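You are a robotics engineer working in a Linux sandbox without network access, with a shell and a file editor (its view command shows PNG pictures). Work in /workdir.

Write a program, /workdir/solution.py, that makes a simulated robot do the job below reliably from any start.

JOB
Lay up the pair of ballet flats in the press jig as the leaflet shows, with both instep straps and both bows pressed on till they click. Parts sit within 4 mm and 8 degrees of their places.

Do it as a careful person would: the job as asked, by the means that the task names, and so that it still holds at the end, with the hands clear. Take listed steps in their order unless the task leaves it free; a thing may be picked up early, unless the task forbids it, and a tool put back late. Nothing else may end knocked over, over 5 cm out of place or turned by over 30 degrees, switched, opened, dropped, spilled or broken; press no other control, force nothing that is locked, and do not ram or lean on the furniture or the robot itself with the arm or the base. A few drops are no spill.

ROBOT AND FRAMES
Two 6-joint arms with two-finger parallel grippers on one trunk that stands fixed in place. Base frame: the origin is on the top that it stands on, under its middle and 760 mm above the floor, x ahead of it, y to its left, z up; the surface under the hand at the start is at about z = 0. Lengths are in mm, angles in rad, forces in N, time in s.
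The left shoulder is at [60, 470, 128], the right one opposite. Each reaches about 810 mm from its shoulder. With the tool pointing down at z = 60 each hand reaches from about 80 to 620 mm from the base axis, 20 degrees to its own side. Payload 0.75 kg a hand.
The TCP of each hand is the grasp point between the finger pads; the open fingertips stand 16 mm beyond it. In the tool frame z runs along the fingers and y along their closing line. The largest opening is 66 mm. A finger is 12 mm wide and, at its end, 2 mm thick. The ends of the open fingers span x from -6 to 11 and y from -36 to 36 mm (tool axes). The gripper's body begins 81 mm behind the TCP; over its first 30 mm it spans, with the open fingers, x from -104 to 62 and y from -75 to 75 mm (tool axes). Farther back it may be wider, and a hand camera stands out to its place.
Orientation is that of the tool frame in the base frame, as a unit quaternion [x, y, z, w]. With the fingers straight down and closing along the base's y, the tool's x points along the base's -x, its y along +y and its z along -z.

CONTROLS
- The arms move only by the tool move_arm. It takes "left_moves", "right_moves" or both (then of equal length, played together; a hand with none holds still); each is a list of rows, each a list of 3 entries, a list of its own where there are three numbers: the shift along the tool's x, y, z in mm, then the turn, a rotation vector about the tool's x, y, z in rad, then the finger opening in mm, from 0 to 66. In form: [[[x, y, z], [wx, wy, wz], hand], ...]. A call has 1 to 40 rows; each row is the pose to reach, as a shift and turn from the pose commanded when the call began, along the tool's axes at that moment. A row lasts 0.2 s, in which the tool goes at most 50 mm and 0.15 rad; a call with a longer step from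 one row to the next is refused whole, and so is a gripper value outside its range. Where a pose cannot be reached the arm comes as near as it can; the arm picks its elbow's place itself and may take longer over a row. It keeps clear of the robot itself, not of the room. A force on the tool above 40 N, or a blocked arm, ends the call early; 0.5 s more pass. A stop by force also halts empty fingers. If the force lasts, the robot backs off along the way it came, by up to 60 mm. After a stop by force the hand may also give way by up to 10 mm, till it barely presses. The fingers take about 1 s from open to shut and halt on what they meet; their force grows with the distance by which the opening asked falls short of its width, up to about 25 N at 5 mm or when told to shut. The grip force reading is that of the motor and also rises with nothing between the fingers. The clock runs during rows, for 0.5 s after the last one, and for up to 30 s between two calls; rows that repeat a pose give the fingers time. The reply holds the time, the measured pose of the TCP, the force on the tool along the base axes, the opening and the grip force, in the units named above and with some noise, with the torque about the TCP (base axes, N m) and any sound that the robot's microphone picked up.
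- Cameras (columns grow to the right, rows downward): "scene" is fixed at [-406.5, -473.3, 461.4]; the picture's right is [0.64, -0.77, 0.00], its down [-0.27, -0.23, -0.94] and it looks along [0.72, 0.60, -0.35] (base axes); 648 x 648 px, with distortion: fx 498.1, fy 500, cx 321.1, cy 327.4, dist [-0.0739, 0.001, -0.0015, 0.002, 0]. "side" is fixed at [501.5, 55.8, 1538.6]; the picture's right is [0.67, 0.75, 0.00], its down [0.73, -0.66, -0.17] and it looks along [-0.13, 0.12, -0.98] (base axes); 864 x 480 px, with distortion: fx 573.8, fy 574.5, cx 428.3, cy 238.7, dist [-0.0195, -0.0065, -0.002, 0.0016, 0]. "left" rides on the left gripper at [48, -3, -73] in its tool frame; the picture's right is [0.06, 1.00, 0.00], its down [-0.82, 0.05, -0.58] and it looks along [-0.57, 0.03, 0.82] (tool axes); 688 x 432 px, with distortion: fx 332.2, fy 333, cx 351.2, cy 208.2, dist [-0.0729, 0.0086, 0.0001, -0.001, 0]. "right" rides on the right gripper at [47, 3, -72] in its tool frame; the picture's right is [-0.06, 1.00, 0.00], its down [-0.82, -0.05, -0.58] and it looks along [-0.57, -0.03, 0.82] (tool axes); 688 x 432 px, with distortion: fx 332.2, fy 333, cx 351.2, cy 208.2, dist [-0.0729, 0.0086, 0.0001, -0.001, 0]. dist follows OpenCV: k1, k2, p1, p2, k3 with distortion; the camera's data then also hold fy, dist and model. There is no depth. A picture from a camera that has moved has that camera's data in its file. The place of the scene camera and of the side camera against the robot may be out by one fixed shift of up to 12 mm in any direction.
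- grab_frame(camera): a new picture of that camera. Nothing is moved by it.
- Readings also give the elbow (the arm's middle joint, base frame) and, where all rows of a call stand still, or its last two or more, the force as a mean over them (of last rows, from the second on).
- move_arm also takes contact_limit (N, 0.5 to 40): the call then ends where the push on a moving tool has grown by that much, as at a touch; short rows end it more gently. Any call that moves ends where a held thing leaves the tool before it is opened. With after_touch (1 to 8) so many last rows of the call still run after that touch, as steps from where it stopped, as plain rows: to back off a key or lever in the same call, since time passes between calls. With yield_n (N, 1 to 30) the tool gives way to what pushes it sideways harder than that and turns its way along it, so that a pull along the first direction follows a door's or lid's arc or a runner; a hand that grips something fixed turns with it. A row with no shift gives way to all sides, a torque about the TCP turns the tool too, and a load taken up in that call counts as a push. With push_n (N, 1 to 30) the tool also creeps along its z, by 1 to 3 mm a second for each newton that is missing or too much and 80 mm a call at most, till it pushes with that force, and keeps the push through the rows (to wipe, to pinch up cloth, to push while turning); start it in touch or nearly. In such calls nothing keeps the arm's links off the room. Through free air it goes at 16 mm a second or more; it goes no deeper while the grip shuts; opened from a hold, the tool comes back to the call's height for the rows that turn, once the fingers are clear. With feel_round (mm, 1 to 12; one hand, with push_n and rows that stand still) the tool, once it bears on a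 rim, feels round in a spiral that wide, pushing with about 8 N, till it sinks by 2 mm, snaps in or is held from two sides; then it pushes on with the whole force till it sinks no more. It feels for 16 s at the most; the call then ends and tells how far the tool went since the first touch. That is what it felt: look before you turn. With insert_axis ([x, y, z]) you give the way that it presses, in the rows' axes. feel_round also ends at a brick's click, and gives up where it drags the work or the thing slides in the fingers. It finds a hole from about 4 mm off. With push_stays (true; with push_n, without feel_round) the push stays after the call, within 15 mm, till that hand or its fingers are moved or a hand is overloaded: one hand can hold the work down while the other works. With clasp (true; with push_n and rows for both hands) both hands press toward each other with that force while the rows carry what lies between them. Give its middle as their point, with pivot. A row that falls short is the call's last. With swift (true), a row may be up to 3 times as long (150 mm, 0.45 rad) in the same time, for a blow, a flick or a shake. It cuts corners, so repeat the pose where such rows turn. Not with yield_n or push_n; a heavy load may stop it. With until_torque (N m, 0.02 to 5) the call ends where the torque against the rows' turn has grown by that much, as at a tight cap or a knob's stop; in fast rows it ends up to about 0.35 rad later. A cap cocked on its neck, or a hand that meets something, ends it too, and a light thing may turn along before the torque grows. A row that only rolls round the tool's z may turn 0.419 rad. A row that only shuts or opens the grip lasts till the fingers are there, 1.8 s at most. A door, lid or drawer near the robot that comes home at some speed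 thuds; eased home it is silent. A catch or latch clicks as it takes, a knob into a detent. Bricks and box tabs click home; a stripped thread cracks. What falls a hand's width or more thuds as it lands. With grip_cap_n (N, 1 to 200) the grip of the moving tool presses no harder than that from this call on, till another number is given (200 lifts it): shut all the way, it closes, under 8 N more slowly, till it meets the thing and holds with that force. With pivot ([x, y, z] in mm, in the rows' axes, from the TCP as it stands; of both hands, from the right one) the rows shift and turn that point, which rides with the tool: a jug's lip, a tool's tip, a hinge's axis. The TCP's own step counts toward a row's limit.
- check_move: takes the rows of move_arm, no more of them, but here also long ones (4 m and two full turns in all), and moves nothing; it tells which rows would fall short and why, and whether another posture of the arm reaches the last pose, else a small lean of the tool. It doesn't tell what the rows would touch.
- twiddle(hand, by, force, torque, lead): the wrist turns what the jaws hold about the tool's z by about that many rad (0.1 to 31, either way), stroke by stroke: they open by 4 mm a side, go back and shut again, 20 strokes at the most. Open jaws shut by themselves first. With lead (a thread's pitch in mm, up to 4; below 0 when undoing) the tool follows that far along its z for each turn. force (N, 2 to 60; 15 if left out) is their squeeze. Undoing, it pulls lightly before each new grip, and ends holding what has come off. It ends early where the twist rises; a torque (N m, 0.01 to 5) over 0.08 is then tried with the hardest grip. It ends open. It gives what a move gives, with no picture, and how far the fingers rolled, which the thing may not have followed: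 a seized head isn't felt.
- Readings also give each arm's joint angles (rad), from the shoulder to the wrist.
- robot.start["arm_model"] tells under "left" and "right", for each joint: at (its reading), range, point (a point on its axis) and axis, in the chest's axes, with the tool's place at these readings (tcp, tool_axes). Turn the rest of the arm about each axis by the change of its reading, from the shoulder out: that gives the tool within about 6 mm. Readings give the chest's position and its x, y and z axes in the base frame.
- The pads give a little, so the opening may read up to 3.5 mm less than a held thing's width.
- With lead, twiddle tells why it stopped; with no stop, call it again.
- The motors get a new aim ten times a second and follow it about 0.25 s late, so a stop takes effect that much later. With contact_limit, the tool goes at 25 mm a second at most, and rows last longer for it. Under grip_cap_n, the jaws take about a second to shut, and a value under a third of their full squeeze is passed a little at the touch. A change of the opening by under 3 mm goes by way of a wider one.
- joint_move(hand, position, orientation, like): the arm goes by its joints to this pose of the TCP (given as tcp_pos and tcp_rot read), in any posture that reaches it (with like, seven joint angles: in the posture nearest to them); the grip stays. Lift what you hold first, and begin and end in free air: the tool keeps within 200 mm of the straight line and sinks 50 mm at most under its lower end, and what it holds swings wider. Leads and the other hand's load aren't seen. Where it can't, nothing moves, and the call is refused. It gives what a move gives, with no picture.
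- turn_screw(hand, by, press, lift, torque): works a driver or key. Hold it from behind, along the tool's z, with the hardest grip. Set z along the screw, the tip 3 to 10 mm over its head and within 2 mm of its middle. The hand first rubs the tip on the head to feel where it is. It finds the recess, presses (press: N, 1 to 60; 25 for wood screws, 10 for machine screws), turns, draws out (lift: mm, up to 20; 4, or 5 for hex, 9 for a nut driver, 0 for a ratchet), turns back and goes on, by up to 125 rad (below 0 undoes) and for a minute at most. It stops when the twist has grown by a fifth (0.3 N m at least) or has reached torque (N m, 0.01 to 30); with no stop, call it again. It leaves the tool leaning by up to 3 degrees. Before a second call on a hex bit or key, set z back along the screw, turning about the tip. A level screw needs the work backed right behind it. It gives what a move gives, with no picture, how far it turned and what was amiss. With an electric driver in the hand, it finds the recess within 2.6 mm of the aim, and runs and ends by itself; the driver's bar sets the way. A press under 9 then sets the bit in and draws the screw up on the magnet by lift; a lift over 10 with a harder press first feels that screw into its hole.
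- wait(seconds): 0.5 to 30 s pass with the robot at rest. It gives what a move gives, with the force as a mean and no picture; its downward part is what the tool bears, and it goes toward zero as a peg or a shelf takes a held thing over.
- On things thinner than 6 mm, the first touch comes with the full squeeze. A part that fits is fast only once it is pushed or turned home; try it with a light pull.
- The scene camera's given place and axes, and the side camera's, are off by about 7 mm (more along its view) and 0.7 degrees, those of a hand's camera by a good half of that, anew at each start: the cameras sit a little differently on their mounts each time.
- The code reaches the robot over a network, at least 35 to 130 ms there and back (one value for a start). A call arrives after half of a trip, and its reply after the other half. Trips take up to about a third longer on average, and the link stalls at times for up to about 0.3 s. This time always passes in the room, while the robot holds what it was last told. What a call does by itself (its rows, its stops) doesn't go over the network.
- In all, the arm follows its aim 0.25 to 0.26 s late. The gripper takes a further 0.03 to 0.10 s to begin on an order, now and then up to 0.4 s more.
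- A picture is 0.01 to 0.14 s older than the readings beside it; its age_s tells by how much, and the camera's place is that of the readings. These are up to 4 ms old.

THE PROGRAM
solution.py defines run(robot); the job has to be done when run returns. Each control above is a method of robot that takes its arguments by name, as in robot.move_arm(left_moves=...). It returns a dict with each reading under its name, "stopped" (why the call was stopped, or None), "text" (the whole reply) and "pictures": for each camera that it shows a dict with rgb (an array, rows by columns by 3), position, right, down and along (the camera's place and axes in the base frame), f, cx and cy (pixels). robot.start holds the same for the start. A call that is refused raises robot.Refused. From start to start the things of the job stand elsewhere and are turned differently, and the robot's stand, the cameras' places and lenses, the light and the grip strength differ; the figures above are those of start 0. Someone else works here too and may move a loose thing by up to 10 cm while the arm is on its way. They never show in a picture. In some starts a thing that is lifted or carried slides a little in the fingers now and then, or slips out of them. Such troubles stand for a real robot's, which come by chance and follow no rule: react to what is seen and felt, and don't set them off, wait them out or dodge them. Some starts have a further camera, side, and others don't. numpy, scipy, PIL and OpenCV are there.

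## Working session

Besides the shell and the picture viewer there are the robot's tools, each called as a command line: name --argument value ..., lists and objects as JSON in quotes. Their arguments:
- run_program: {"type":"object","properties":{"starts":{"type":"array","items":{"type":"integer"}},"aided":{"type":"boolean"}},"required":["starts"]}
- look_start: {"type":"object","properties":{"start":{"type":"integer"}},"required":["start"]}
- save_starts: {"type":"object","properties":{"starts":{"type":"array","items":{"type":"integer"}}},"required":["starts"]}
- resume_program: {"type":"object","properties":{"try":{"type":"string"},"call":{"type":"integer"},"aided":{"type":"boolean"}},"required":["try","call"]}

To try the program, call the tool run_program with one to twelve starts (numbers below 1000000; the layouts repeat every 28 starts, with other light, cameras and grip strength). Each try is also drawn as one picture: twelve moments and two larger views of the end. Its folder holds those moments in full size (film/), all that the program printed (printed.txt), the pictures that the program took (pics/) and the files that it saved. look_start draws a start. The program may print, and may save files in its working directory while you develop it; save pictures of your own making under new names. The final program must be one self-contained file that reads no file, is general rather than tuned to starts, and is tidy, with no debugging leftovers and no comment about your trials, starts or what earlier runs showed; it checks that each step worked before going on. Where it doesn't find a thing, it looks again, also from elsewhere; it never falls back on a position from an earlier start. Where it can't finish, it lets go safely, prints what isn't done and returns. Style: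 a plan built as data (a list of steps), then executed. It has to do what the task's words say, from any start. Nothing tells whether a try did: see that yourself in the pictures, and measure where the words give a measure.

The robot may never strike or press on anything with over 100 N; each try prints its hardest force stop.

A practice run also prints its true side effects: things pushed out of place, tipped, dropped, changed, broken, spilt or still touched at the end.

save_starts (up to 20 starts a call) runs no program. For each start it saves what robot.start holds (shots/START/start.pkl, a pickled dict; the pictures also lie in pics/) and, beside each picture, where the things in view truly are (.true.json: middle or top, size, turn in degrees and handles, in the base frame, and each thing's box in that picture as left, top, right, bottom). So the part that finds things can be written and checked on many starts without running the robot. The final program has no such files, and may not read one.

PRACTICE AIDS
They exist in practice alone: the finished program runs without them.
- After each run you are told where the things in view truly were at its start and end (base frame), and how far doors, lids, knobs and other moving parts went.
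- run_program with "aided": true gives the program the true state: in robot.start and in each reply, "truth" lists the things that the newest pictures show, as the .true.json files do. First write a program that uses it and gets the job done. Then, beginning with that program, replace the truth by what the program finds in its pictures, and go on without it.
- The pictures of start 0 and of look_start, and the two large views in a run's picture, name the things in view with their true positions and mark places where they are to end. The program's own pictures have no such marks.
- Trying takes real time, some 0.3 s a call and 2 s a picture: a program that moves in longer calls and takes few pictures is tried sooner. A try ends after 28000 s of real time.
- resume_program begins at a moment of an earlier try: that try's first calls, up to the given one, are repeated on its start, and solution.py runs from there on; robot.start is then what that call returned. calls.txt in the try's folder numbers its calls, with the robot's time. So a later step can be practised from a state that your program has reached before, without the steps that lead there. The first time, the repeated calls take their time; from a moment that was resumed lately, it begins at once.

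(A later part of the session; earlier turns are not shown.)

```bash
cd /workdir && cat src/e_picture.py src/f_world.py
```

```text
# ---------------------------------------------------------------- pictures and their edges

# The outline of the finger on the tool's +y side as its camera sees it, with the gripper shut, and what it hides.
FINGER_OUTLINE = np.array([(-25.9, 6.65, -50), (-2.04, -0.13, 15.23), (7.99, 0.17, 16.18), (16.46, 22.22, -29)])
FINGER_COVER = (np.vstack([(-29.6, 7.7, -60), FINGER_OUTLINE[1:], (-26, 60, -50)]),
                np.array([(24.7, 5, -45.3), (24.7, 120, -45.3), (-26, 120, -56), (-26, 6, -56)]))


def finger_points(points, opening):
    points = points + [0, opening / 2, 0]
    return points, points * [1, -1, 1]


def given_pose(data):
    axes = Rotation.from_matrix(np.array([data["right"], data["down"], data["along"]]).T)
    return pose(data["position"], axes.as_matrix())


class Picture:
    """A hand camera's picture, balanced so that the bench is a plain grey."""

    def __init__(self, data, cast=None):
        self.matrix = np.array([[data["f"], 0, data["cx"]], [0, data.get("fy", data["f"]), data["cy"]], [0, 0, 1]])
        self.dist = np.array(data.get("dist", np.zeros(5)), float)
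        self.focal = data["f"]
        self.given_pose = given_pose(data)
        self.size = np.array(data["rgb"].shape[1::-1])
        self.bench = self.bench_colour(data["rgb"])
        cast = self.bench if cast is None else cast
        self.rgb = np.asarray(data["rgb"], np.float32) * np.float32(cast.mean() / cast)
        self.clear = np.ones(self.rgb.shape[:2], np.uint8)

    @staticmethod
    def bench_colour(rgb):
        pixels = rgb[:rgb.shape[0] * 2 // 3:4, ::4].reshape(-1, 3).astype(float)
        plain = (np.abs(tint(pixels)) < 0.22).all(1) & (pixels.min(1) > 70) & (pixels.max(1) < 250)
        return np.median(pixels[plain], 0) if plain.sum() > 50 else np.full(3, 150.0)

    def hide_fingers(self, mount, opening):
        for corners in FINGER_COVER:
            border = np.linspace(corners, np.roll(corners, -1, 0), 12, axis=1).reshape(-1, 3)
            for points in finger_points(border, opening):
                cv2.fillPoly(self.clear, [self.pixels(carry(inv(mount), points)).round().astype(np.int32)], 0)
        self.clear = cv2.erode(self.clear, np.ones((7, 7)), borderValue=0)

    def pixels(self, points):
        """Where points, given in the camera's frame, show."""
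        depth = np.maximum(points[..., 2], 1e-3)
        x, y = np.clip(points[..., 0] / depth, -1.6, 1.6), np.clip(points[..., 1] / depth, -1.6, 1.6)
        k1, k2, p1, p2, k3 = self.dist.tolist()
        (fx, _, cx), (_, fy, cy), _ = self.matrix.tolist()
        r2 = x * x + y * y
        radial = 1 + r2 * (k1 + r2 * (k2 + r2 * k3)) + 2 * (p1 * y + p2 * x)
        return np.stack([(x * radial + p2 * r2) * fx + cx, (y * radial + p1 * r2) * fy + cy], -1)

    def rays(self, pixels):
        xy = cv2.undistortPoints(np.asarray(pixels, float).reshape(-1, 1, 2), self.matrix, self.dist)[:, 0]
        return np.c_[xy, np.ones(len(xy))]

    def sample(self, layer, points, method=cv2.INTER_NEAREST):
        """The values of a layer of the picture at these points; 0 outside of it."""
        shape = points.shape[:-1]
        if not points.size:
            return np.zeros(shape + layer.shape[2:], layer.dtype)
        uv = self.pixels(points).astype(np.float32).reshape(shape[0], -1, 2)
        return cv2.remap(layer, uv, None, method).reshape(shape + layer.shape[2:])

    def shows(self, points):
        return self.sample(self.clear, points) > 0

    def colours(self, points):
        return self.sample(self.rgb, points, cv2.INTER_LINEAR)

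    def layer(self, material):
        """From 0 to 1: how much each pixel looks like the material."""
        number, rgb = MATERIAL_NUMBER[material], cv2.blur(self.rgb, (2, 2))
        levels = np.linspace(-1.5, 1.5, 301)
        table = np.float32(likeness(np.stack(np.meshgrid(levels, levels), -1), number, 0.45))
        alike = cv2.remap(table, (tint(rgb) + 1.5) * 100, None, cv2.INTER_NEAREST)
        brightness, slack = MATERIALS[material][3:]
        off = (np.log((rgb[..., 0] + rgb[..., 1] + rgb[..., 2] + 24) / float(self.bench.sum() + 24)) - brightness) / slack
        return np.minimum(1.6 * alike * np.exp(-0.125 * (off * off) ** 2), 1) * self.clear


def tint(rgb):
    """Red and blue against green, as logarithms: nearly the same in light and shade."""
    return np.log((rgb[..., ::2] + 8) / (rgb[..., 1:2] + 8))


def likeness(tints, materials, slack=1.0):
    """From 0 to 1: how well tints fit the materials with these numbers."""
    centre, spread = MATERIAL_TABLE[materials, :2], slack * MATERIAL_TABLE[materials, 2:3]
    hue = unit(centre)
    off = tints - centre
    along = (off * hue).sum(-1, keepdims=True)
    looser = spread + 0.3 * slack * np.linalg.norm(centre, axis=-1, keepdims=True)
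    return np.exp(-0.5 * ((((off - along * hue) / spread) ** 2).sum(-1) + ((along / looser) ** 2)[..., 0]))


def cast_rays(pieces, rays):
    """The depth and the material that each ray meets first among meshes, each given with its points in view."""
    depth, material = np.full(len(rays), np.inf), np.full(len(rays), MATERIAL_NUMBER["bench"])
    for mesh, points in pieces:
        xy = points[:, :2] / np.maximum(points[:, 2:], 1e-3)
        near = np.flatnonzero(((rays[:, :2] >= xy.min(0)) & (rays[:, :2] <= xy.max(0))).all(1))
        if not len(near):
            continue
        a, b, c = points[mesh.faces].transpose(1, 0, 2)
        sides = np.stack([np.cross(a, b), np.cross(b, c), np.cross(c, a)])
        volume = (sides[0] * c).sum(1)
        shares = np.float32(rays[near]) @ np.float32(sides * np.sign(volume)[:, None]).transpose(0, 2, 1)
        ray, face = np.nonzero(shares.min(0) > 0)
        reach = np.abs(volume[face]) / shares[:, ray, face].sum(0)
        order = np.argsort(-reach)
        order = order[reach[order] < depth[near[ray[order]]]]
        depth[near[ray[order]]] = reach[order]
        material[near[ray[order]]] = np.where(volume[face[order]] < 0, MATERIAL_NUMBER[mesh.material], MATERIAL_NUMBER[mesh.back])
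    return depth, material


def pieces_of(meshes, T):
    return [(mesh, carry(T, mesh.points)) for mesh in meshes]


class Marks:
    """Points on a thing's outlines, in its own frame, with the materials inside and outside of each."""

    def __init__(self, points, tangents, inner, outer):
        self.points, self.tangents, self.inner, self.outer = points, tangents, inner, outer

    @classmethod
    def in_sight(cls, picture, meshes, T, others, most=260):
        """The marks of meshes at the pose T in the camera's frame that neither they nor the other pieces hide."""
        own, rows = pieces_of(meshes, T), []
        for mesh, points in (piece for piece in own if piece[0].marks):
            a, b, c = points[mesh.faces].transpose(1, 0, 2)
            facing = ((np.cross(a, b) * c).sum(1) < 0)[mesh.edge_faces]
            outline = (facing[:, 0] != facing[:, 1]) | (mesh.edge_faces[:, 0] == mesh.edge_faces[:, 1])
            edges = outline & (points[mesh.edges][..., 2] > 10).all(1)
            rows.append(points[np.c_[mesh.edges, mesh.edge_third][edges]])
        start, end, third = np.vstack(rows).transpose(1, 0, 2)
        lengths = np.linalg.norm(end / end[:, 2:] - start / start[:, 2:], axis=1) * picture.focal
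        total = np.r_[0, np.cumsum(np.minimum(lengths, 600))]
        stations = np.arange(1.0, total[-1], np.clip(total[-1] / most, 2.5, 8))
        k = np.searchsorted(total, stations, side="right") - 1
        points = start[k] + ((stations - total[k]) / np.diff(total)[k])[:, None] * (end - start)[k]
        shown = picture.shows(points)
        points, k = points[shown], k[shown]
        tangents = unit(end - start)[k]
        tangents *= np.where((np.cross(points, tangents) * third[k]).sum(1) > 0, -1, 1)[:, None]
        rays, normals = rays_and_normals(points, tangents)
        depth, material = cast_rays(own + others, np.vstack([rays + normals * k / picture.focal for k in (-0.05, -1.5, 1.5)]))
        depth, material = depth.reshape(3, -1), material.reshape(3, -1)
        keep = (depth[0] > points[:, 2] - 2.0) & (material[1] != material[2])
        keep &= np.isin(material[1], [MATERIAL_NUMBER[mesh.material] for mesh in meshes])
        keep &= (material[2] != MATERIAL_NUMBER["lining"]) | (material[1] != MATERIAL_NUMBER["pink"])
        return cls(carry(inv(T), points[keep]), tangents[keep] @ T[:3, :3], material[1, keep], material[2, keep])

    @classmethod
    def of_fingers(cls, opening):
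        shares = (np.linspace(0.1, 0.97, 30), np.linspace(0.15, 0.85, 8), np.linspace(0.03, 0.75, 24))
        sides = np.diff(FINGER_OUTLINE, axis=0)
        points = np.vstack([corner + share[:, None] * side for corner, side, share in zip(FINGER_OUTLINE, sides, shares)])
        tangents = np.repeat(unit(sides), [len(share) for share in shares], axis=0)
        count = 2 * len(points)
        return cls(np.vstack(finger_points(points, opening)), np.vstack([-tangents, tangents * [1, -1, 1]]),
                   np.full(count, MATERIAL_NUMBER["finger"]), np.full(count, MATERIAL_NUMBER["bench"]))

    def slopes(self, picture, T):
        """By how many pixels each mark moves outwards for a step of the thing in its own frame."""
        points = carry(T, self.points)
        _, normals = rays_and_normals(points, self.tangents @ T[:3, :3].T)
        pull = np.c_[normals[:, :2], -(normals * points).sum(1) / points[:, 2]] * picture.focal / points[:, 2:] @ T[:3, :3]
        return np.c_[pull, np.cross(self.points, pull)]

    def strengths(self, picture, T, reach):
        """How much each pixel across the marks looks like their edge, and where exactly such an edge would lie."""
        rays, normals = rays_and_normals(carry(T, self.points), self.tangents @ T[:3, :3].T)
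        along = np.c_[-normals[:, 1], normals[:, 0], normals[:, 2]] / picture.focal
        line = rays[:, None] + normals[:, None] * np.arange(-reach - 3, reach + 4)[None, :, None] / picture.focal
        profile = sum(picture.colours(line + along[:, None] * k) for k in (-1.2, 0, 1.2)) / 3
        slope = (profile[:, 2:] - profile[:, :-2]) / 2
        size, tints = np.linalg.norm(slope, axis=2), tint(profile)
        fit = (0.15 + likeness(tints[:, 1:-5], self.inner[:, None])) * (0.4 + likeness(tints[:, 5:-1], self.outer[:, None])) / 1.61
        brighter = (MATERIAL_TABLE[self.outer, 3] - MATERIAL_TABLE[self.inner, 3])[:, None]
        fit *= np.where((np.abs(brighter) > 0.33) & (slope[:, 2:-2].sum(2) * brighter < 0), 0.15, 1.0)
        low, middle, high = size[:, 1:-3], size[:, 2:-2], size[:, 3:-1]
        fit *= (middle >= low) & (middle > high) & (middle > 2.5) & picture.shows(line[:, 3:-3])
        offsets = np.arange(-reach, reach + 1) + 0.5 * (low - high) / np.minimum(low - 2 * middle + high, -1e-6)
        return np.minimum(fit * middle / (middle + 12) / 0.35, 1.5), offsets

    def edges(self, picture, T, reach):
        """For each mark how many pixels outwards its likeliest edge lies, and a weight from 0 to 1."""
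        strength, offsets = self.strengths(picture, T, reach)
        best = (strength * np.exp(-0.5 * (np.arange(-reach, reach + 1) / (0.8 * reach)) ** 2)).argmax(1)
        index = np.arange(len(best))
        weight = np.minimum(strength[index, best], 1)
        return np.where(weight > 0, offsets[index, best], 0), weight


def rays_and_normals(points, tangents):
    return points / points[:, 2:], np.c_[unit(np.cross(points, tangents)[:, :2]), np.zeros(len(points))]


def settle_on_edges(slopes, offsets, weights, prior, before, softness):
    """The step that lays marks on their edges, given the step already taken from a prior; and the marks' weights."""
    step = np.zeros(6)
    for _ in range(4):
        robust = weights / (1 + ((offsets - slopes @ step) / softness) ** 2) ** 2
        step = np.linalg.solve(slopes.T @ (slopes * robust[:, None]) + prior, slopes.T @ (robust * offsets) - prior @ before)
        softness = max(0.8 * softness, 1.0)
    return step, robust


def fit_mount(views, mount):
    """Where the camera truly sits in the tool's frame, from pictures of the fingers at several openings."""
    T, first = inv(mount), mount
    prior = np.diag(np.repeat([5.0, 0.012], 3) ** -2.0) * 0.2
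    for reach in (40, 25, 12, 6, 3, 3):
        parts = [(marks.slopes(picture, T), *marks.edges(picture, T, reach)) for picture, marks in views]
        slopes, offsets, weights = (np.concatenate(part) for part in zip(*parts))
        step, robust = settle_on_edges(slopes, offsets, weights, prior, pose_step(first @ T), reach)
        T = T @ step_pose(step)
    return inv(T), np.mean(robust > 0.2)


class Fit:
    """A thing's pose in a picture, found by its edges near an expected pose that has the given covariance."""

    def __init__(self, picture, meshes, expected, covariance, others, dice):
        self.pose, self.quality, self.count = expected, 0.0, 0
        prior = np.linalg.inv(covariance)
        marks = Marks.in_sight(picture, meshes, expected, others)
        if len(marks.points) < 12:
            return
        slopes = marks.slopes(picture, expected)
        doubt = np.sqrt(np.percentile(((slopes @ covariance) * slopes).sum(1), 90))
        if doubt > 1.0:
            self.pose = expected @ step_pose(self.search(picture, marks, slopes, covariance, doubt, dice))
        for reach, anew in ((4, doubt > 1.0), (3, doubt > 4.0), (2, False)):
            if anew:
                marks = Marks.in_sight(picture, meshes, self.pose, others)
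                if len(marks.points) < 12:
                    return
            slopes, (offsets, weights) = marks.slopes(picture, self.pose), marks.edges(picture, self.pose, reach)
            step, robust = settle_on_edges(slopes, offsets, weights, prior, pose_step(inv(expected) @ self.pose), 0.6 * reach)
            self.pose = self.pose @ step_pose(step)
        left = offsets - slopes @ step
        self.marks, self.count = marks, len(left)
        self.quality = np.mean(np.minimum(weights / 0.4, 1) * np.exp(-0.5 * (left / 0.9) ** 2))
        self.information = slopes.T @ (slopes * robust[:, None])
        self.pull = slopes.T @ (robust * left)

    def search(self, picture, marks, slopes, covariance, doubt, dice):
        """The best of many steps, drawn ever closer round the best ones so far."""
        reach = int(min(3 * doubt + 3, 60))
        strength = np.float32(marks.strengths(picture, self.pose, reach)[0])
        every = max(len(slopes) // 120, 1)
        strength, scaled = strength[::every], slopes[::every] @ np.linalg.cholesky(covariance)
        rows, best, blur = np.arange(len(scaled)), np.zeros((1, 6)), max(doubt / 3, 1.0)
        for turn in range(4 + int(np.log2(blur) * 2)):
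            layer = gaussian_filter1d(maximum_filter1d(strength, 2 * int(blur / 2) + 1, axis=1), blur, axis=1, mode="constant")
            layer /= np.percentile(layer.max(1), 75) + 1e-6
            shape = np.linalg.inv(np.eye(6) + (turn > 0) * scaled.T @ scaled / len(scaled) / blur ** 2 / 2)
            tries = best[dice.integers(len(best), size=900)] + dice.normal(size=(900, 6)) @ np.linalg.cholesky(shape).T
            tries[:len(best)] = best
            place = np.clip(np.rint(tries @ scaled.T).astype(int) + reach, 0, 2 * reach)
            score = layer[rows, place].mean(1) - 0.004 * (tries ** 2).sum(1)
            best, blur = tries[np.argsort(-score)[:max(40 >> turn, 6)]], max(0.65 * blur, 0.8)
        return np.linalg.cholesky(covariance) @ best[0]


# ---------------------------------------------------------------- what is known of the arms and the things

def spread(across, up, tilt, turn):
    return np.array([across, across, up, tilt, tilt, turn])


# An arm's errors: its joints' zeros, its stand, its flange, and a part that wanders with the posture.
ARM_SPREAD = np.r_[0.04, 0.015, 0.015, 0.045, 0.04, 0.05, spread(6, 6, 0.006, 0.006), spread(0.6, 0.6, 0.004, 0.004),
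                   spread(0.4, 0.4, 0.002, 0.002)]
ARM_SLOT = {hand: slice(24 * k, 24 * k + 24) for k, hand in enumerate(HANDS)}


class Thing:
    """A rigid thing with its pose: in the base frame, or in the tool's frame of the hand that holds it."""

    def __init__(self, kind, side, T):
        self.kind, self.side, self.pose = kind, side, T
        self.holder, self.finder, self.covered, self.quality = None, None, False, 0.0

    @property
    def meshes(self):
        return meshes_of(self.kind, self.side)

    @property
    def points(self):
        return points_of(self.kind, self.side)


class World:
    """One Kalman filter over the errors of both arms and the poses of all things."""

    def __init__(self):
        self.errors = {hand: np.zeros(24) for hand in HANDS}
        self.mounts, self.postures, self.things = {}, {}, []
        self.covariance = np.diag(np.tile(ARM_SPREAD, 2) ** 2)

    @contextlib.contextmanager
    def supposing(self):
        """What is added or taken in within this block is undone after it."""
        things, covariance = list(self.things), self.covariance.copy()
        errors, poses = {hand: self.errors[hand].copy() for hand in HANDS}, [thing.pose for thing in things]
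        postures = dict(self.postures)
        yield
        self.things, self.covariance, self.errors, self.postures = things, covariance, errors, postures
        for thing, T in zip(things, poses):
            thing.pose = T

    def start_anew(self, hand):
        """Forgets the things that only this arm knows, and keeps its errors as a good guess only."""
        for thing in [thing for thing in self.things if thing.finder == hand]:
            self.forget(thing)
        slot = ARM_SLOT[hand]
        self.covariance[slot, slot] = 2 * self.covariance[slot, slot] + 0.01 * np.diag(ARM_SPREAD ** 2)

    def stand_and_flange(self, hand):
        errors, at = self.errors[hand], pose(shoulder(hand))
        return at @ step_pose(errors[6:12]) @ inv(at), step_pose(errors[12:18] + errors[18:])

    def tool(self, hand, q):
        """Where the tool truly is at these joint readings."""
        stand, flange = self.stand_and_flange(hand)
        return stand @ forward(hand, q + self.errors[hand][:6]) @ flange

    def joints(self, hand, T):
        """The joint readings at which the tool truly is at T; None where there are none."""
        stand, flange = self.stand_and_flange(hand)
        q = inverse(hand, inv(stand) @ T @ inv(flange))
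        return None if q is None else q - self.errors[hand][:6]

    def slot(self, thing):
        first = 48 + 6 * self.things.index(thing)
        return slice(first, first + 6)

    def add(self, hand, q, thing, doubt):
        """Adds a thing that this hand's camera has shown, so that its place in plan is as unsure as the hand's."""
        self.things.append(thing)
        self.covariance = np.pad(self.covariance, (0, 6))
        slopes = adjoint(inv(thing.pose) @ self.tool(hand, q)) @ self.tool_slopes(hand, q)
        slopes[2:5] = 0
        self.change_frame(thing, thing.pose, slopes, None)
        self.loosen(thing, doubt)

    def forget(self, thing):
        slot = self.slot(thing)
        self.covariance = np.delete(np.delete(self.covariance, slot, 0), slot, 1)
        self.things.remove(thing)

    def loosen(self, thing, doubt):
        self.covariance[self.slot(thing), self.slot(thing)] += np.diag(doubt ** 2)

    def wander(self, hand, q):
        """In a new posture, part of what the last pictures told about the tool's place no longer holds."""
        keep, self.postures[hand] = np.exp(-1.5 * np.linalg.norm(q - self.postures.get(hand, q))), q
        slot = slice(ARM_SLOT[hand].stop - 6, ARM_SLOT[hand].stop)
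        self.errors[hand][18:] *= keep
        self.covariance[slot] *= keep
        self.covariance[:, slot] *= keep
        self.covariance[slot, slot] += np.diag(ARM_SPREAD[18:] ** 2 * (1 - keep ** 2))

    def tool_slopes(self, hand, q):
        slopes = np.zeros((6, len(self.covariance)))
        slopes[:, ARM_SLOT[hand]] = np.hstack([jacobian(hand, q + self.errors[hand][:6]),
                                               adjoint(inv(self.tool(hand, q)) @ pose(shoulder(hand))), np.eye(6), np.eye(6)])
        return slopes

    def in_tool(self, hand, q, thing):
        """A thing's pose in the tool's frame, and how its step there hangs on the filter's state."""
        T = thing.pose if thing.holder else inv(self.tool(hand, q)) @ thing.pose
        slopes = np.zeros((6, len(self.covariance))) if thing.holder else -adjoint(inv(T)) @ self.tool_slopes(hand, q)
        slopes[:, self.slot(thing)] += np.eye(6)
        return T, slopes

    def change_frame(self, thing, T, slopes, holder):
        change = np.eye(len(self.covariance))
        change[self.slot(thing)] = slopes
        self.covariance = change @ self.covariance @ change.T
        thing.pose, thing.holder = T, holder

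    def take(self, hand, q, thing):
        self.change_frame(thing, *self.in_tool(hand, q, thing), hand)

    def leave(self, hand, q, thing):
        slopes = adjoint(inv(thing.pose)) @ self.tool_slopes(hand, q)
        slopes[:, self.slot(thing)] += np.eye(6)
        self.change_frame(thing, self.tool(hand, q) @ thing.pose, slopes, None)

    def update(self, slopes, information, pull):
        """Takes in a measurement of slopes @ state, given as its information matrix and that times its innovation."""
        linked = self.covariance @ slopes.T
        gain = linked @ np.linalg.inv(np.eye(len(pull)) + information @ slopes @ linked)
        state = gain @ pull
        self.covariance -= gain @ information @ linked.T
        self.covariance = (self.covariance + self.covariance.T) / 2
        for hand in HANDS:
            self.errors[hand] += state[ARM_SLOT[hand]]
        for thing, step in zip(self.things, state[48:].reshape(-1, 6)):
            thing.pose = thing.pose @ step_pose(step)

    def pin(self, thing, T, doubt):
        """Takes in that a thing's pose is T."""
        slopes = np.zeros((6, len(self.covariance)))
        slopes[:, self.slot(thing)] = np.eye(6)
        self.update(slopes, np.diag(doubt ** -2.0), pose_step(inv(thing.pose) @ T) / doubt ** 2)

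    def tie(self, thing, base, place, doubt):
        """Takes in that a thing lies at this place in the frame of another, unless that is too great a surprise."""
        now = inv(base.pose) @ thing.pose
        slopes = np.zeros((6, len(self.covariance)))
        slopes[:, self.slot(thing)], slopes[:, self.slot(base)] = np.eye(6), -adjoint(inv(now))
        step = pose_step(inv(now) @ place)
        if step @ np.linalg.solve(slopes @ self.covariance @ slopes.T + np.diag(doubt ** 2), step) > 40:
            return False
        self.update(slopes, np.diag(doubt ** -2.0), step / doubt ** 2)
        return True
```

```bash
cd /workdir && cat src/g_sight.py src/h_finding.py src/i_room.py
```

```text
# ---------------------------------------------------------------- following things in a picture

class Sight:
    """One picture of a hand's camera, with the joint readings and the opening at which it was taken."""

    def __init__(self, world, hand, q, picture, opening, dice):
        self.world, self.hand, self.q, self.picture, self.dice = world, hand, q, picture, dice
        self.fits = {}
        picture.hide_fingers(world.mounts[hand], opening)

    @property
    def camera(self):
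        return self.world.tool(self.hand, self.q) @ self.world.mounts[self.hand]

    @property
    def things(self):
        return [thing for thing in self.world.things if {thing.holder, thing.finder} <= {None, self.hand}]

    def expected(self, thing):
        return inv(self.world.mounts[self.hand] if thing.holder else self.camera) @ thing.pose

    def share_shown(self, thing):
        points = probes_of("leaflet")[0][0] if thing.kind == "leaflet" else thing.points
        return self.picture.shows(carry(self.expected(thing), points)).mean()

    def size_shown(self, thing):
        return self.share_shown(thing) * np.ptp(thing.points[:, :2], axis=0).sum() / np.linalg.norm(self.expected(thing)[:3, 3])

    def cover(self, thing):
        """The pixels on which a thing should show, with a small margin."""
        mask = np.zeros_like(self.picture.clear)
        points = carry(self.expected(thing), thing.points)
        if thing.kind == "leaflet":
            points = np.linspace(points[:4], np.roll(points[:4], 1, 0), 20).reshape(-1, 3)
        points = points[points[:, 2] > 10]
        if len(points) > 2:
            cv2.fillConvexPoly(mask, cv2.convexHull(np.int32(self.picture.pixels(points).round())), 1)
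        return cv2.dilate(mask, np.ones((5, 5)))

    def others(self, thing):
        """The pieces of the other things that may lie before or behind this one."""
        def box(points):
            xy = points[:, :2] / np.maximum(points[:, 2:], 1e-3)
            return xy.min(0), xy.max(0)

        low, high = box(carry(self.expected(thing), thing.points))
        pieces = []
        for other in self.things:
            if other is not thing:
                T = self.expected(other)
                points = carry(T, other.points)
                start, end = box(points)
                if points[:, 2].max() > 10 and (start < high + 0.05).all() and (end > low - 0.05).all():
                    pieces += pieces_of(other.meshes, T)
        return pieces

    def fit(self, thing, extra=np.zeros(6)):
        """Fits a thing near its expected pose, which may be out by an extra doubt; tells how great a surprise that is."""
        self.world.wander(self.hand, self.q)
        _, slopes = self.world.in_tool(self.hand, self.q, thing)
        expected = self.expected(thing)
        narrow = slopes @ self.world.covariance @ slopes.T + self.floor(thing, expected)
        wide = narrow + np.diag(extra ** 2)
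        fit = Fit(self.picture, thing.meshes, expected, wide, self.others(thing), self.dice)
        step = pose_step(inv(expected) @ fit.pose)
        fit.surprise, fit.jump = step @ np.linalg.solve(wide, step), step @ np.linalg.solve(narrow, step)
        return fit

    @staticmethod
    def floor(thing, T):
        """The covariance that no number of marks brings down, since shapes and edges are only known so well."""
        size = np.ptp(thing.points[:, :2], axis=0)
        ray = inv(T)[:3, 3]
        distance = np.linalg.norm(ray)
        blur = 0.1 + 0.0006 * distance
        floor = np.diag(np.r_[[blur] * 3, 3 * blur / size[1], 3 * blur / size[0], 1.5 * blur / size.max()] ** 2)
        floor[:3, :3] += np.outer(ray, ray) * (2 * blur / size.mean()) ** 2
        return floor

    def take_in(self, thing, fit):
        _, slopes = self.world.in_tool(self.hand, self.q, thing)
        pull = fit.information @ pose_step(inv(self.expected(thing)) @ fit.pose) + fit.pull
        damping = np.linalg.inv(np.eye(6) + fit.information @ self.floor(thing, fit.pose))
        self.world.update(slopes, damping @ fit.information, damping @ pull)

    def follow(self, thing, *extras):
        """Looks for a thing where it is expected, then ever farther off, and takes in what is seen."""
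        extra, fit = None, self.fit(thing)
        for doubt in extras:
            if fit.quality > LOOKS[thing.kind].quality + 0.1 and fit.surprise < 12:
                break
            other = self.fit(thing, doubt)
            if other.surprise < 30 and (other.quality > fit.quality + 0.04 or fit.surprise > 12):
                extra, fit = doubt, other
        self.fits[thing] = fit
        if fit.quality < 0.75 * LOOKS[thing.kind].quality or fit.surprise > 30:
            return False
        if extra is not None and fit.jump > 12:
            self.world.loosen(thing, extra)
        self.take_in(thing, fit)
        return True

    def follow_all(self, but=(), most=5):
        """Follows the things that show largest."""
        things = [thing for thing in self.things if not thing.holder and not thing.covered and thing not in but]
        things = [thing for thing in things if thing.kind != "leaflet" and self.share_shown(thing) > 0.2]
        return [thing for thing in sorted(things, key=self.size_shown, reverse=True)[:most] if self.follow(thing)]


# ---------------------------------------------------------------- finding things in a picture

# For each kind: the material that betrays it, the height at which it is kept, the share of its edges that shows in a
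# true fit, the turns (degrees) that its colour alone cannot tell apart, and the kinds that show the same colour.
Looks = collections.namedtuple("Looks", "material height quality turns alike")
LOOKS = {
    "insole": Looks("insole", PEDESTAL_TOP, 0.78, (0, 180), ()),
    "upper": Looks("pink", 0, 0.58, (0, 180), ()),
    "sole": Looks("sole", 0, 0.70, (0, 180), ("tray",)),
    "jig": Looks("rubber", 0, 0.62, (0, 180), ()),
    "leaflet": Looks("pink", 0, 0.65, (0,), ("upper",)),
    "tray": Looks("wood", 0, 0.65, (0,), ("sole",)),
    "heel": Looks("heel", 0, 0.78, (0, 60, 120, 180, 240, 300), ("upper",)),
    "cushion": Looks("cushion", PEDESTAL_TOP, 0.78, (0, 90), ()),
    "gel": Looks("gel", PEDESTAL_TOP, 0.70, (0, 45, 90, 135), ()),
    "shank": Looks("steel", PEDESTAL_TOP, 0.78, (0,), ("jig",)),
    "strap": Looks("pink", 0, 0.72, (0,), ("upper",)),
    "bow": Looks("gold", 0, 0.60, (0, 30, 60, 90, 120, 150), ("upper", "strap")),
}
LARGE_KINDS = ("insole", "upper", "sole", "jig", "leaflet", "tray")


def on_work_area(points):
    x, y = points[..., 0], np.abs(points[..., 1])
    from_shoulder = np.hypot(x - shoulder("left")[0], y - shoulder("left")[1])
    return (x > -90) & (from_shoulder < 670) & (from_shoulder > 95) & (np.hypot(x, y) > 55)


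@functools.lru_cache(None)
def probes_of(kind):
    """Points that show the kind's material, and points round them that do not, each with the side it is seen from."""
    if kind == "leaflet":
        inside = on_leaflet([(u + du, v + dv) for u, v in LEAFLET_SHOES for du, dv in ((0, 0), (2, 3), (-2, -3))])
        outside = on_leaflet([(u, v) for u in (-160, -50, -10, 30, 60, 141, 170) for v in (25, 50, 75, 100)])
        return [(points, np.tile([-1.0, 0, 0.6], (len(points), 1))) for points in (inside, outside)]
    meshes = [mesh for mesh in meshes_of(kind) if mesh.material == LOOKS[kind].material]
    corners = np.vstack([mesh.points[mesh.faces] for mesh in meshes])
    normals = np.cross(corners[:, 1] - corners[:, 0], corners[:, 2] - corners[:, 0])
    area = np.linalg.norm(normals, axis=1) * (unit(normals)[:, 2] > -0.3)
    dice = np.random.default_rng(0)
    face = np.searchsorted(np.cumsum(area), (np.arange(60) + 0.5) / 60 * area.sum())
    inside = (dice.dirichlet(np.ones(3), 60)[..., None] * corners[face]).sum(1), unit(normals[face])
    plan = np.zeros((300, 300), np.uint8)
    for triangle in corners:
        cv2.fillConvexPoly(plan, np.int32(triangle[:, :2].round() + 150), 1)
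    margin = int(np.clip(np.sqrt(plan.sum()) / 10, 3, 7))
    plan = cv2.dilate(plan, cv2.getStructuringElement(cv2.MORPH_ELLIPSE, (2 * margin + 1,) * 2))
    border = np.vstack(cv2.findContours(plan, cv2.RETR_EXTERNAL, cv2.CHAIN_APPROX_NONE)[0])[:, 0] - 150.0
    border = border[np.linspace(0, len(border), 36, endpoint=False).astype(int)]
    points = corners.reshape(-1, 3)
    distance = np.linalg.norm(border[:, None] - points[:, :2], axis=2)
    nearby = distance < distance.min(1, keepdims=True) + 5
    outward = ring(unit(grown(border, -1) - border), 0)
    outside = np.vstack([ring(border, np.where(nearby, points[:, 2], np.inf).min(1)),
                         ring(border, np.where(nearby, points[:, 2], 0).max(1))])
    return inside, (outside, np.vstack([outward, -outward]) + [0, 0, 0.2])


def colour_scores(picture, layer, camera, kind, places, height):
    """For places (x, y, turn): how much more the kind's material shows on the thing than round it."""
    c, s, zero = np.cos(places[:, 2]), np.sin(places[:, 2]), np.zeros(len(places))
    turns = np.stack([c, -s, zero, s, c, zero, zero, zero, zero + 1], 1).reshape(-1, 3, 3)
    offsets = ring(places[:, :2], height) - camera[:3, 3]
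    to_camera = np.float32(turns.transpose(0, 2, 1) @ camera[:3, :3])
    eyes = np.float32(-(offsets[:, None] @ turns))
    means, shares = [], []
    for points, normals in probes_of(kind):
        rays = np.float32(points) - eyes
        facing = (rays * np.float32(normals)).sum(2) < 0
        value, shown = np.moveaxis(picture.sample(layer, rays @ to_camera), 2, 0) * facing
        means.append(value.sum(1) / (shown.sum(1) + 1))
        shares.append(shown.sum(1) / (facing.sum(1) + 1e-6))
    return (means[0] - means[1]) * np.minimum(np.minimum(*shares) / 0.75, 1) ** 0.7


def colour_places(sight, kind, height, within):
    """Poses at which the colours of the picture would fit a thing of this kind, each with its score."""
    picture, camera, dice, looks = sight.picture, sight.camera, sight.dice, LOOKS[kind]
    layer = picture.layer(looks.material)
    for thing in sight.things:
        if thing.kind in (kind, "leaflet") + looks.alike:
            layer[sight.cover(thing) > 0] = 0
    count, labels, boxes, _ = cv2.connectedComponentsWithStats(np.uint8(layer > 0.5))
    layer, anchors, found = np.dstack([layer, np.float32(picture.clear)]), probes_of(kind)[0][0], []
    breadth = np.ptp(anchors[:, :2], axis=0)
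    for label in 1 + np.argsort(-boxes[1:, cv2.CC_STAT_AREA])[:12]:
        if boxes[label, cv2.CC_STAT_AREA] < 8:
            break
        pixels = np.argwhere(labels == label)[:, ::-1]
        rays = picture.rays(pixels[dice.integers(len(pixels), size=600)]) @ camera[:3, :3].T
        anchor, turn = anchors[dice.integers(len(anchors), size=600)], dice.uniform(-np.pi, np.pi, 600)
        depth = (height + anchor[:, 2] - camera[2, 3]) / np.minimum(rays[:, 2], -1e-3)
        if kind != "leaflet" and len(pixels) * (np.median(depth) / picture.focal) ** 2 < 0.06 * breadth.prod():
            continue
        spot = (camera[:3, 3] + rays * depth[:, None]) @ [1, 1j, 0] - anchor @ [1, 1j, 0] * np.exp(1j * turn)
        places = np.c_[spot.real, spot.imag, turn]
        places = places[within(places)]
        if len(places) < 20:
            continue
        jitter = np.array([0.12 * breadth.min() + 1] * 2 + [0.15])
        for _ in range(4):
            scores = colour_scores(picture, layer, camera, kind, places, height)
            best = np.argsort(-scores)[:16]
            top, score = places[best], scores[best[0]]
            if score < 0.15:
                break
            places, jitter = np.vstack([top, np.repeat(top, 14, 0) + dice.normal(size=(224, 3)) * jitter]), 0.55 * jitter
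        if score > 0.35:
            found.append((score, flat(top[0, 0], top[0, 1], height, top[0, 2])))
    return found


def take_in_all(sights, thing, doubt):
    """Adds a thing and fits it in each of the sights; returns the mean quality of these fits."""
    sights[0].world.add(sights[0].hand, sights[0].q, thing, doubt)
    qualities, weights = [], []
    for sight in sights:
        fit = sight.fit(thing)
        if fit.quality > 0.4 and fit.surprise < 30:
            sight.take_in(thing, fit)
        elif not qualities:
            return 0.0
        qualities.append(fit.quality * (fit.surprise < 30))
        weights.append(fit.count)
    return np.average(qualities, weights=weights) if sum(weights) > (60 if thing.kind in LARGE_KINDS else 14) else 0.0


def best_variant(sights, first, kind, T, doubt):
    """Of the ways in which a thing could lie at T, the one that fits best in the first sight and two good others."""
    stand_in = Thing(kind, 1, T)
    others = sorted((sight for sight in sights if sight is not first and sight.share_shown(stand_in) > 0.45),
                    key=lambda sight: -sight.size_shown(stand_in))
    chosen, tries = [first] + others[:2], []
    for side in (1, -1) if kind in HANDED else (1,):
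        for turn in LOOKS[kind].turns:
            start = T @ flat(0, 0, 0, np.radians(turn))
            with first.world.supposing():
                thing = Thing(kind, side, start)
                quality = take_in_all(chosen, thing, doubt)
            tries.append((quality, side, thing.pose @ pose((0, 0, start[2, 3] - thing.pose[2, 3])), chosen))
    return max(tries, key=lambda entry: entry[0])


def discover(sights, kind, within=on_work_area, astray=False):
    """Adds the things of this kind that the sights show and the world does not know yet; returns them."""
    large, height = kind in LARGE_KINDS, 6.0 if astray else LOOKS[kind].height
    doubt = spread(8 if large else 4, 8 if astray else 0.4, 0.08 if astray else 0.004, 0.08 if large else 0.22)
    places = sorted((entry + (sight,) for sight in sights for entry in colour_places(sight, kind, height, within)),
                    key=lambda entry: -entry[0])
    tried, new = [], []
    for _, T, sight in places[:14]:
        known = [thing.pose for thing in sight.things if thing.kind == kind and not thing.holder]
        if any(gap(T, other) < (45 if large else 22) for other in known) or sum(gap(T, other) < 15 for other in tried) > 1:
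            continue
        tried.append(T)
        quality, side, T, chosen = best_variant(sights, sight, kind, T, doubt)
        if quality > LOOKS[kind].quality:
            new.append(Thing(kind, side, flat(*T[:3, 3], heading(T))))
            new[-1].quality = take_in_all(chosen, new[-1], doubt)
            if kind in ("jig", "leaflet"):
                break
    return new


def find_tray(sights, insole):
    world, T = sights[0].world, insole.pose @ flat(*-INSOLE_ON_TRAY * [1, insole.side], -PEDESTAL_TOP)
    tray = Thing("tray", 1, T)
    chosen = sorted(sights, key=lambda sight: -sight.size_shown(tray))[:3]
    if take_in_all(chosen, tray, spread(3, 0.4, 0.004, 0.02)) < LOOKS["tray"].quality:
        world.forget(tray)


def over(things, margin=0.0):
    """A test of whether points lie, in plan, within the bounds of any of these things."""
    def test(points):
        hits = np.zeros(len(points), bool)
        for thing in things:
            local = carry(inv(thing.pose), ring(points[:, :2], 0))[:, :2]
            hits |= ((local > thing.points[:, :2].min(0) - margin) & (local < thing.points[:, :2].max(0) + margin)).all(1)
        return hits
    return test


def survey_alone(sights):
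    """Works out one arm's errors from the large parts, then finds these anew with the errors known."""
    world, hand = sights[0].world, sights[0].hand

    def near(points):
        return on_work_area(points) & (np.linalg.norm(points[:, :2] - shoulder(hand)[:2], axis=1) < 760)

    for sight in sights:
        sight.follow_all()
        for kind in ("insole", "upper", "sole"):
            for thing in discover([sight], kind, near):
                thing.finder = hand
    world.start_anew(hand)
    for kind in ("insole", "upper", "sole", "jig"):
        for thing in discover(sights, kind, near):
            thing.finder = hand


def join_surveys(world):
    """Makes one thing of each that both arms have found, which ties the arms' frames together."""
    left, right = ([thing for thing in world.things if thing.finder == hand] for hand in HANDS)
    pairs = [(a, b) for a in left for b in right if (a.kind, a.side) == (b.kind, b.side) and gap(a.pose, b.pose) < 100]
    ties = 0
    for pair in sorted(pairs, key=lambda pair: LOOKS[pair[0].kind].quality - min(thing.quality for thing in pair)):
        worse, better = sorted(pair, key=lambda thing: thing.quality)
        if worse in world.things and better in world.things:
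            ties += world.tie(worse, better, np.eye(4), spread(1, 1, 0.01, 0.01))
            world.forget(worse)
    for thing in sorted(world.things, key=lambda thing: thing.quality):
        thing.finder = None
        if any(other is not thing and other.kind == thing.kind and gap(other.pose, thing.pose) < 35 for other in world.things):
            world.forget(thing)
    return ties


def take_stock(sights):
    world = sights[0].world
    for hand in HANDS:
        survey_alone([sight for sight in sights if sight.hand == hand])
    world.ties = join_surveys(world)
    for kind in ("insole", "upper", "sole"):
        discover(sights, kind)
    for insole in [thing for thing in world.things if thing.kind == "insole"]:
        find_tray(sights, insole)
    discover(sights, "leaflet")
    for sight in sights:
        sight.follow_all()
    trays = [thing for thing in world.things if thing.kind == "tray"]
    for kind in ("heel", "strap", "bow", "cushion", "gel", "shank"):
        discover(sights, kind, over(trays) if LOOKS[kind].height else on_work_area)


# ---------------------------------------------------------------- room to move

# Balls (x, y, z, radius) that enclose the gripper's body, and the finger on its +y side when shut.
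BODY_BALLS = np.array([(0, 50, -102, 32), (0, -50, -102, 32), (0, 0, -105, 38), (44, 0, -88, 24), (-76, 0, -110, 34),
                       (-42, 0, -122, 34), (0, 0, -150, 42), (0, 0, -200, 45)], float)
FINGER_BALLS = np.array([(3, 0.5, 13, 3), (2, 1.5, 4, 6), (0, 4, -10, 10), (0, 8, -28, 15), (0, 12, -56, 24)], float)
TRUNK = (((0, 0, 0), (0, 0, 70), 56), ((0, 0, 70), (-60, 0, 700), 36))
EASEL_DEPTH, EASEL_HEIGHT = 175.0, 266.0


def box_distance(points, low, high):
    beyond = np.maximum(low - points, points - high)
    return np.linalg.norm(np.maximum(beyond, 0), axis=1) + np.minimum(beyond.max(1), 0)


def rod_distance(points, start, end, radius):
    start, along = np.asarray(start, float), np.subtract(end, start)
    share = np.clip((points - start) @ along / (along @ along), 0, 1)
    return np.linalg.norm(points - start - share[:, None] * along, axis=1) - radius


def thing_distance(thing, points):
    local = carry(inv(thing.pose), points)
    if thing.kind == "leaflet":
        before = local @ [-np.cos(LEAFLET_LEAN), 0, np.sin(LEAFLET_LEAN)]
        return np.maximum(before, box_distance(local, np.array([0, -212, 0]), np.array([EASEL_DEPTH, 212, EASEL_HEIGHT])))
    return box_distance(local, thing.points.min(0), thing.points.max(0))


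def placed(T, balls):
    return np.c_[carry(T, balls[:, :3]), balls[:, 3]]


def finger_balls(opening):
    one = FINGER_BALLS + [0, opening / 2, 0, 0]
    return np.vstack([one, one * [1, -1, 1, 1]])


def load_balls(thing, T):
    """A thing's bounds as a grid of balls without size, for its pose T."""
    low, high = thing.points.min(0), thing.points.max(0)
    grid = np.meshgrid(*[np.linspace(a, b, 2 + int((b - a) / 45)) for a, b in zip(low, high)], 0)
    return placed(T, np.stack(grid, -1).reshape(-1, 4))


def link_balls(hand, q):
    _, (base, _, elbow, wrist, _, _), _ = linkage(hand, q)
    return ring(np.vstack([np.linspace(base, elbow, 5), np.linspace(elbow, wrist, 5)[1:-1]]), 42)


def room_among(things, balls):
    """The least distance between balls and things, or the bench."""
    distances = [balls[:, 2]] + [thing_distance(thing, balls[:, :3]) for thing in things]
    return (np.min(distances, axis=0) - balls[:, 3]).min()


def room_in_cell(world, hand, balls):
    """The least distance between a hand's balls and what stands tall: the trunk, the arm's own base, the easel."""
    base = shoulder(hand) * [1, 1, 0]
    distances = [rod_distance(balls[:, :3], *rod) for rod in TRUNK + ((base, base + [0, 0, 120], 58),)]
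    distances += [thing_distance(thing, balls[:, :3]) for thing in world.things if thing.kind == "leaflet"]
    return (np.min(distances, axis=0) - balls[:, 3]).min()


def room_for_arm(world, hand, q, extra):
    """The same for a whole arm at these joint readings, with further balls given in its tool's frame."""
    balls = placed(world.tool(hand, q), np.vstack([BODY_BALLS, extra]))
    return room_in_cell(world, hand, np.vstack([balls, link_balls(hand, q + world.errors[hand][:6])[4:]]))
```

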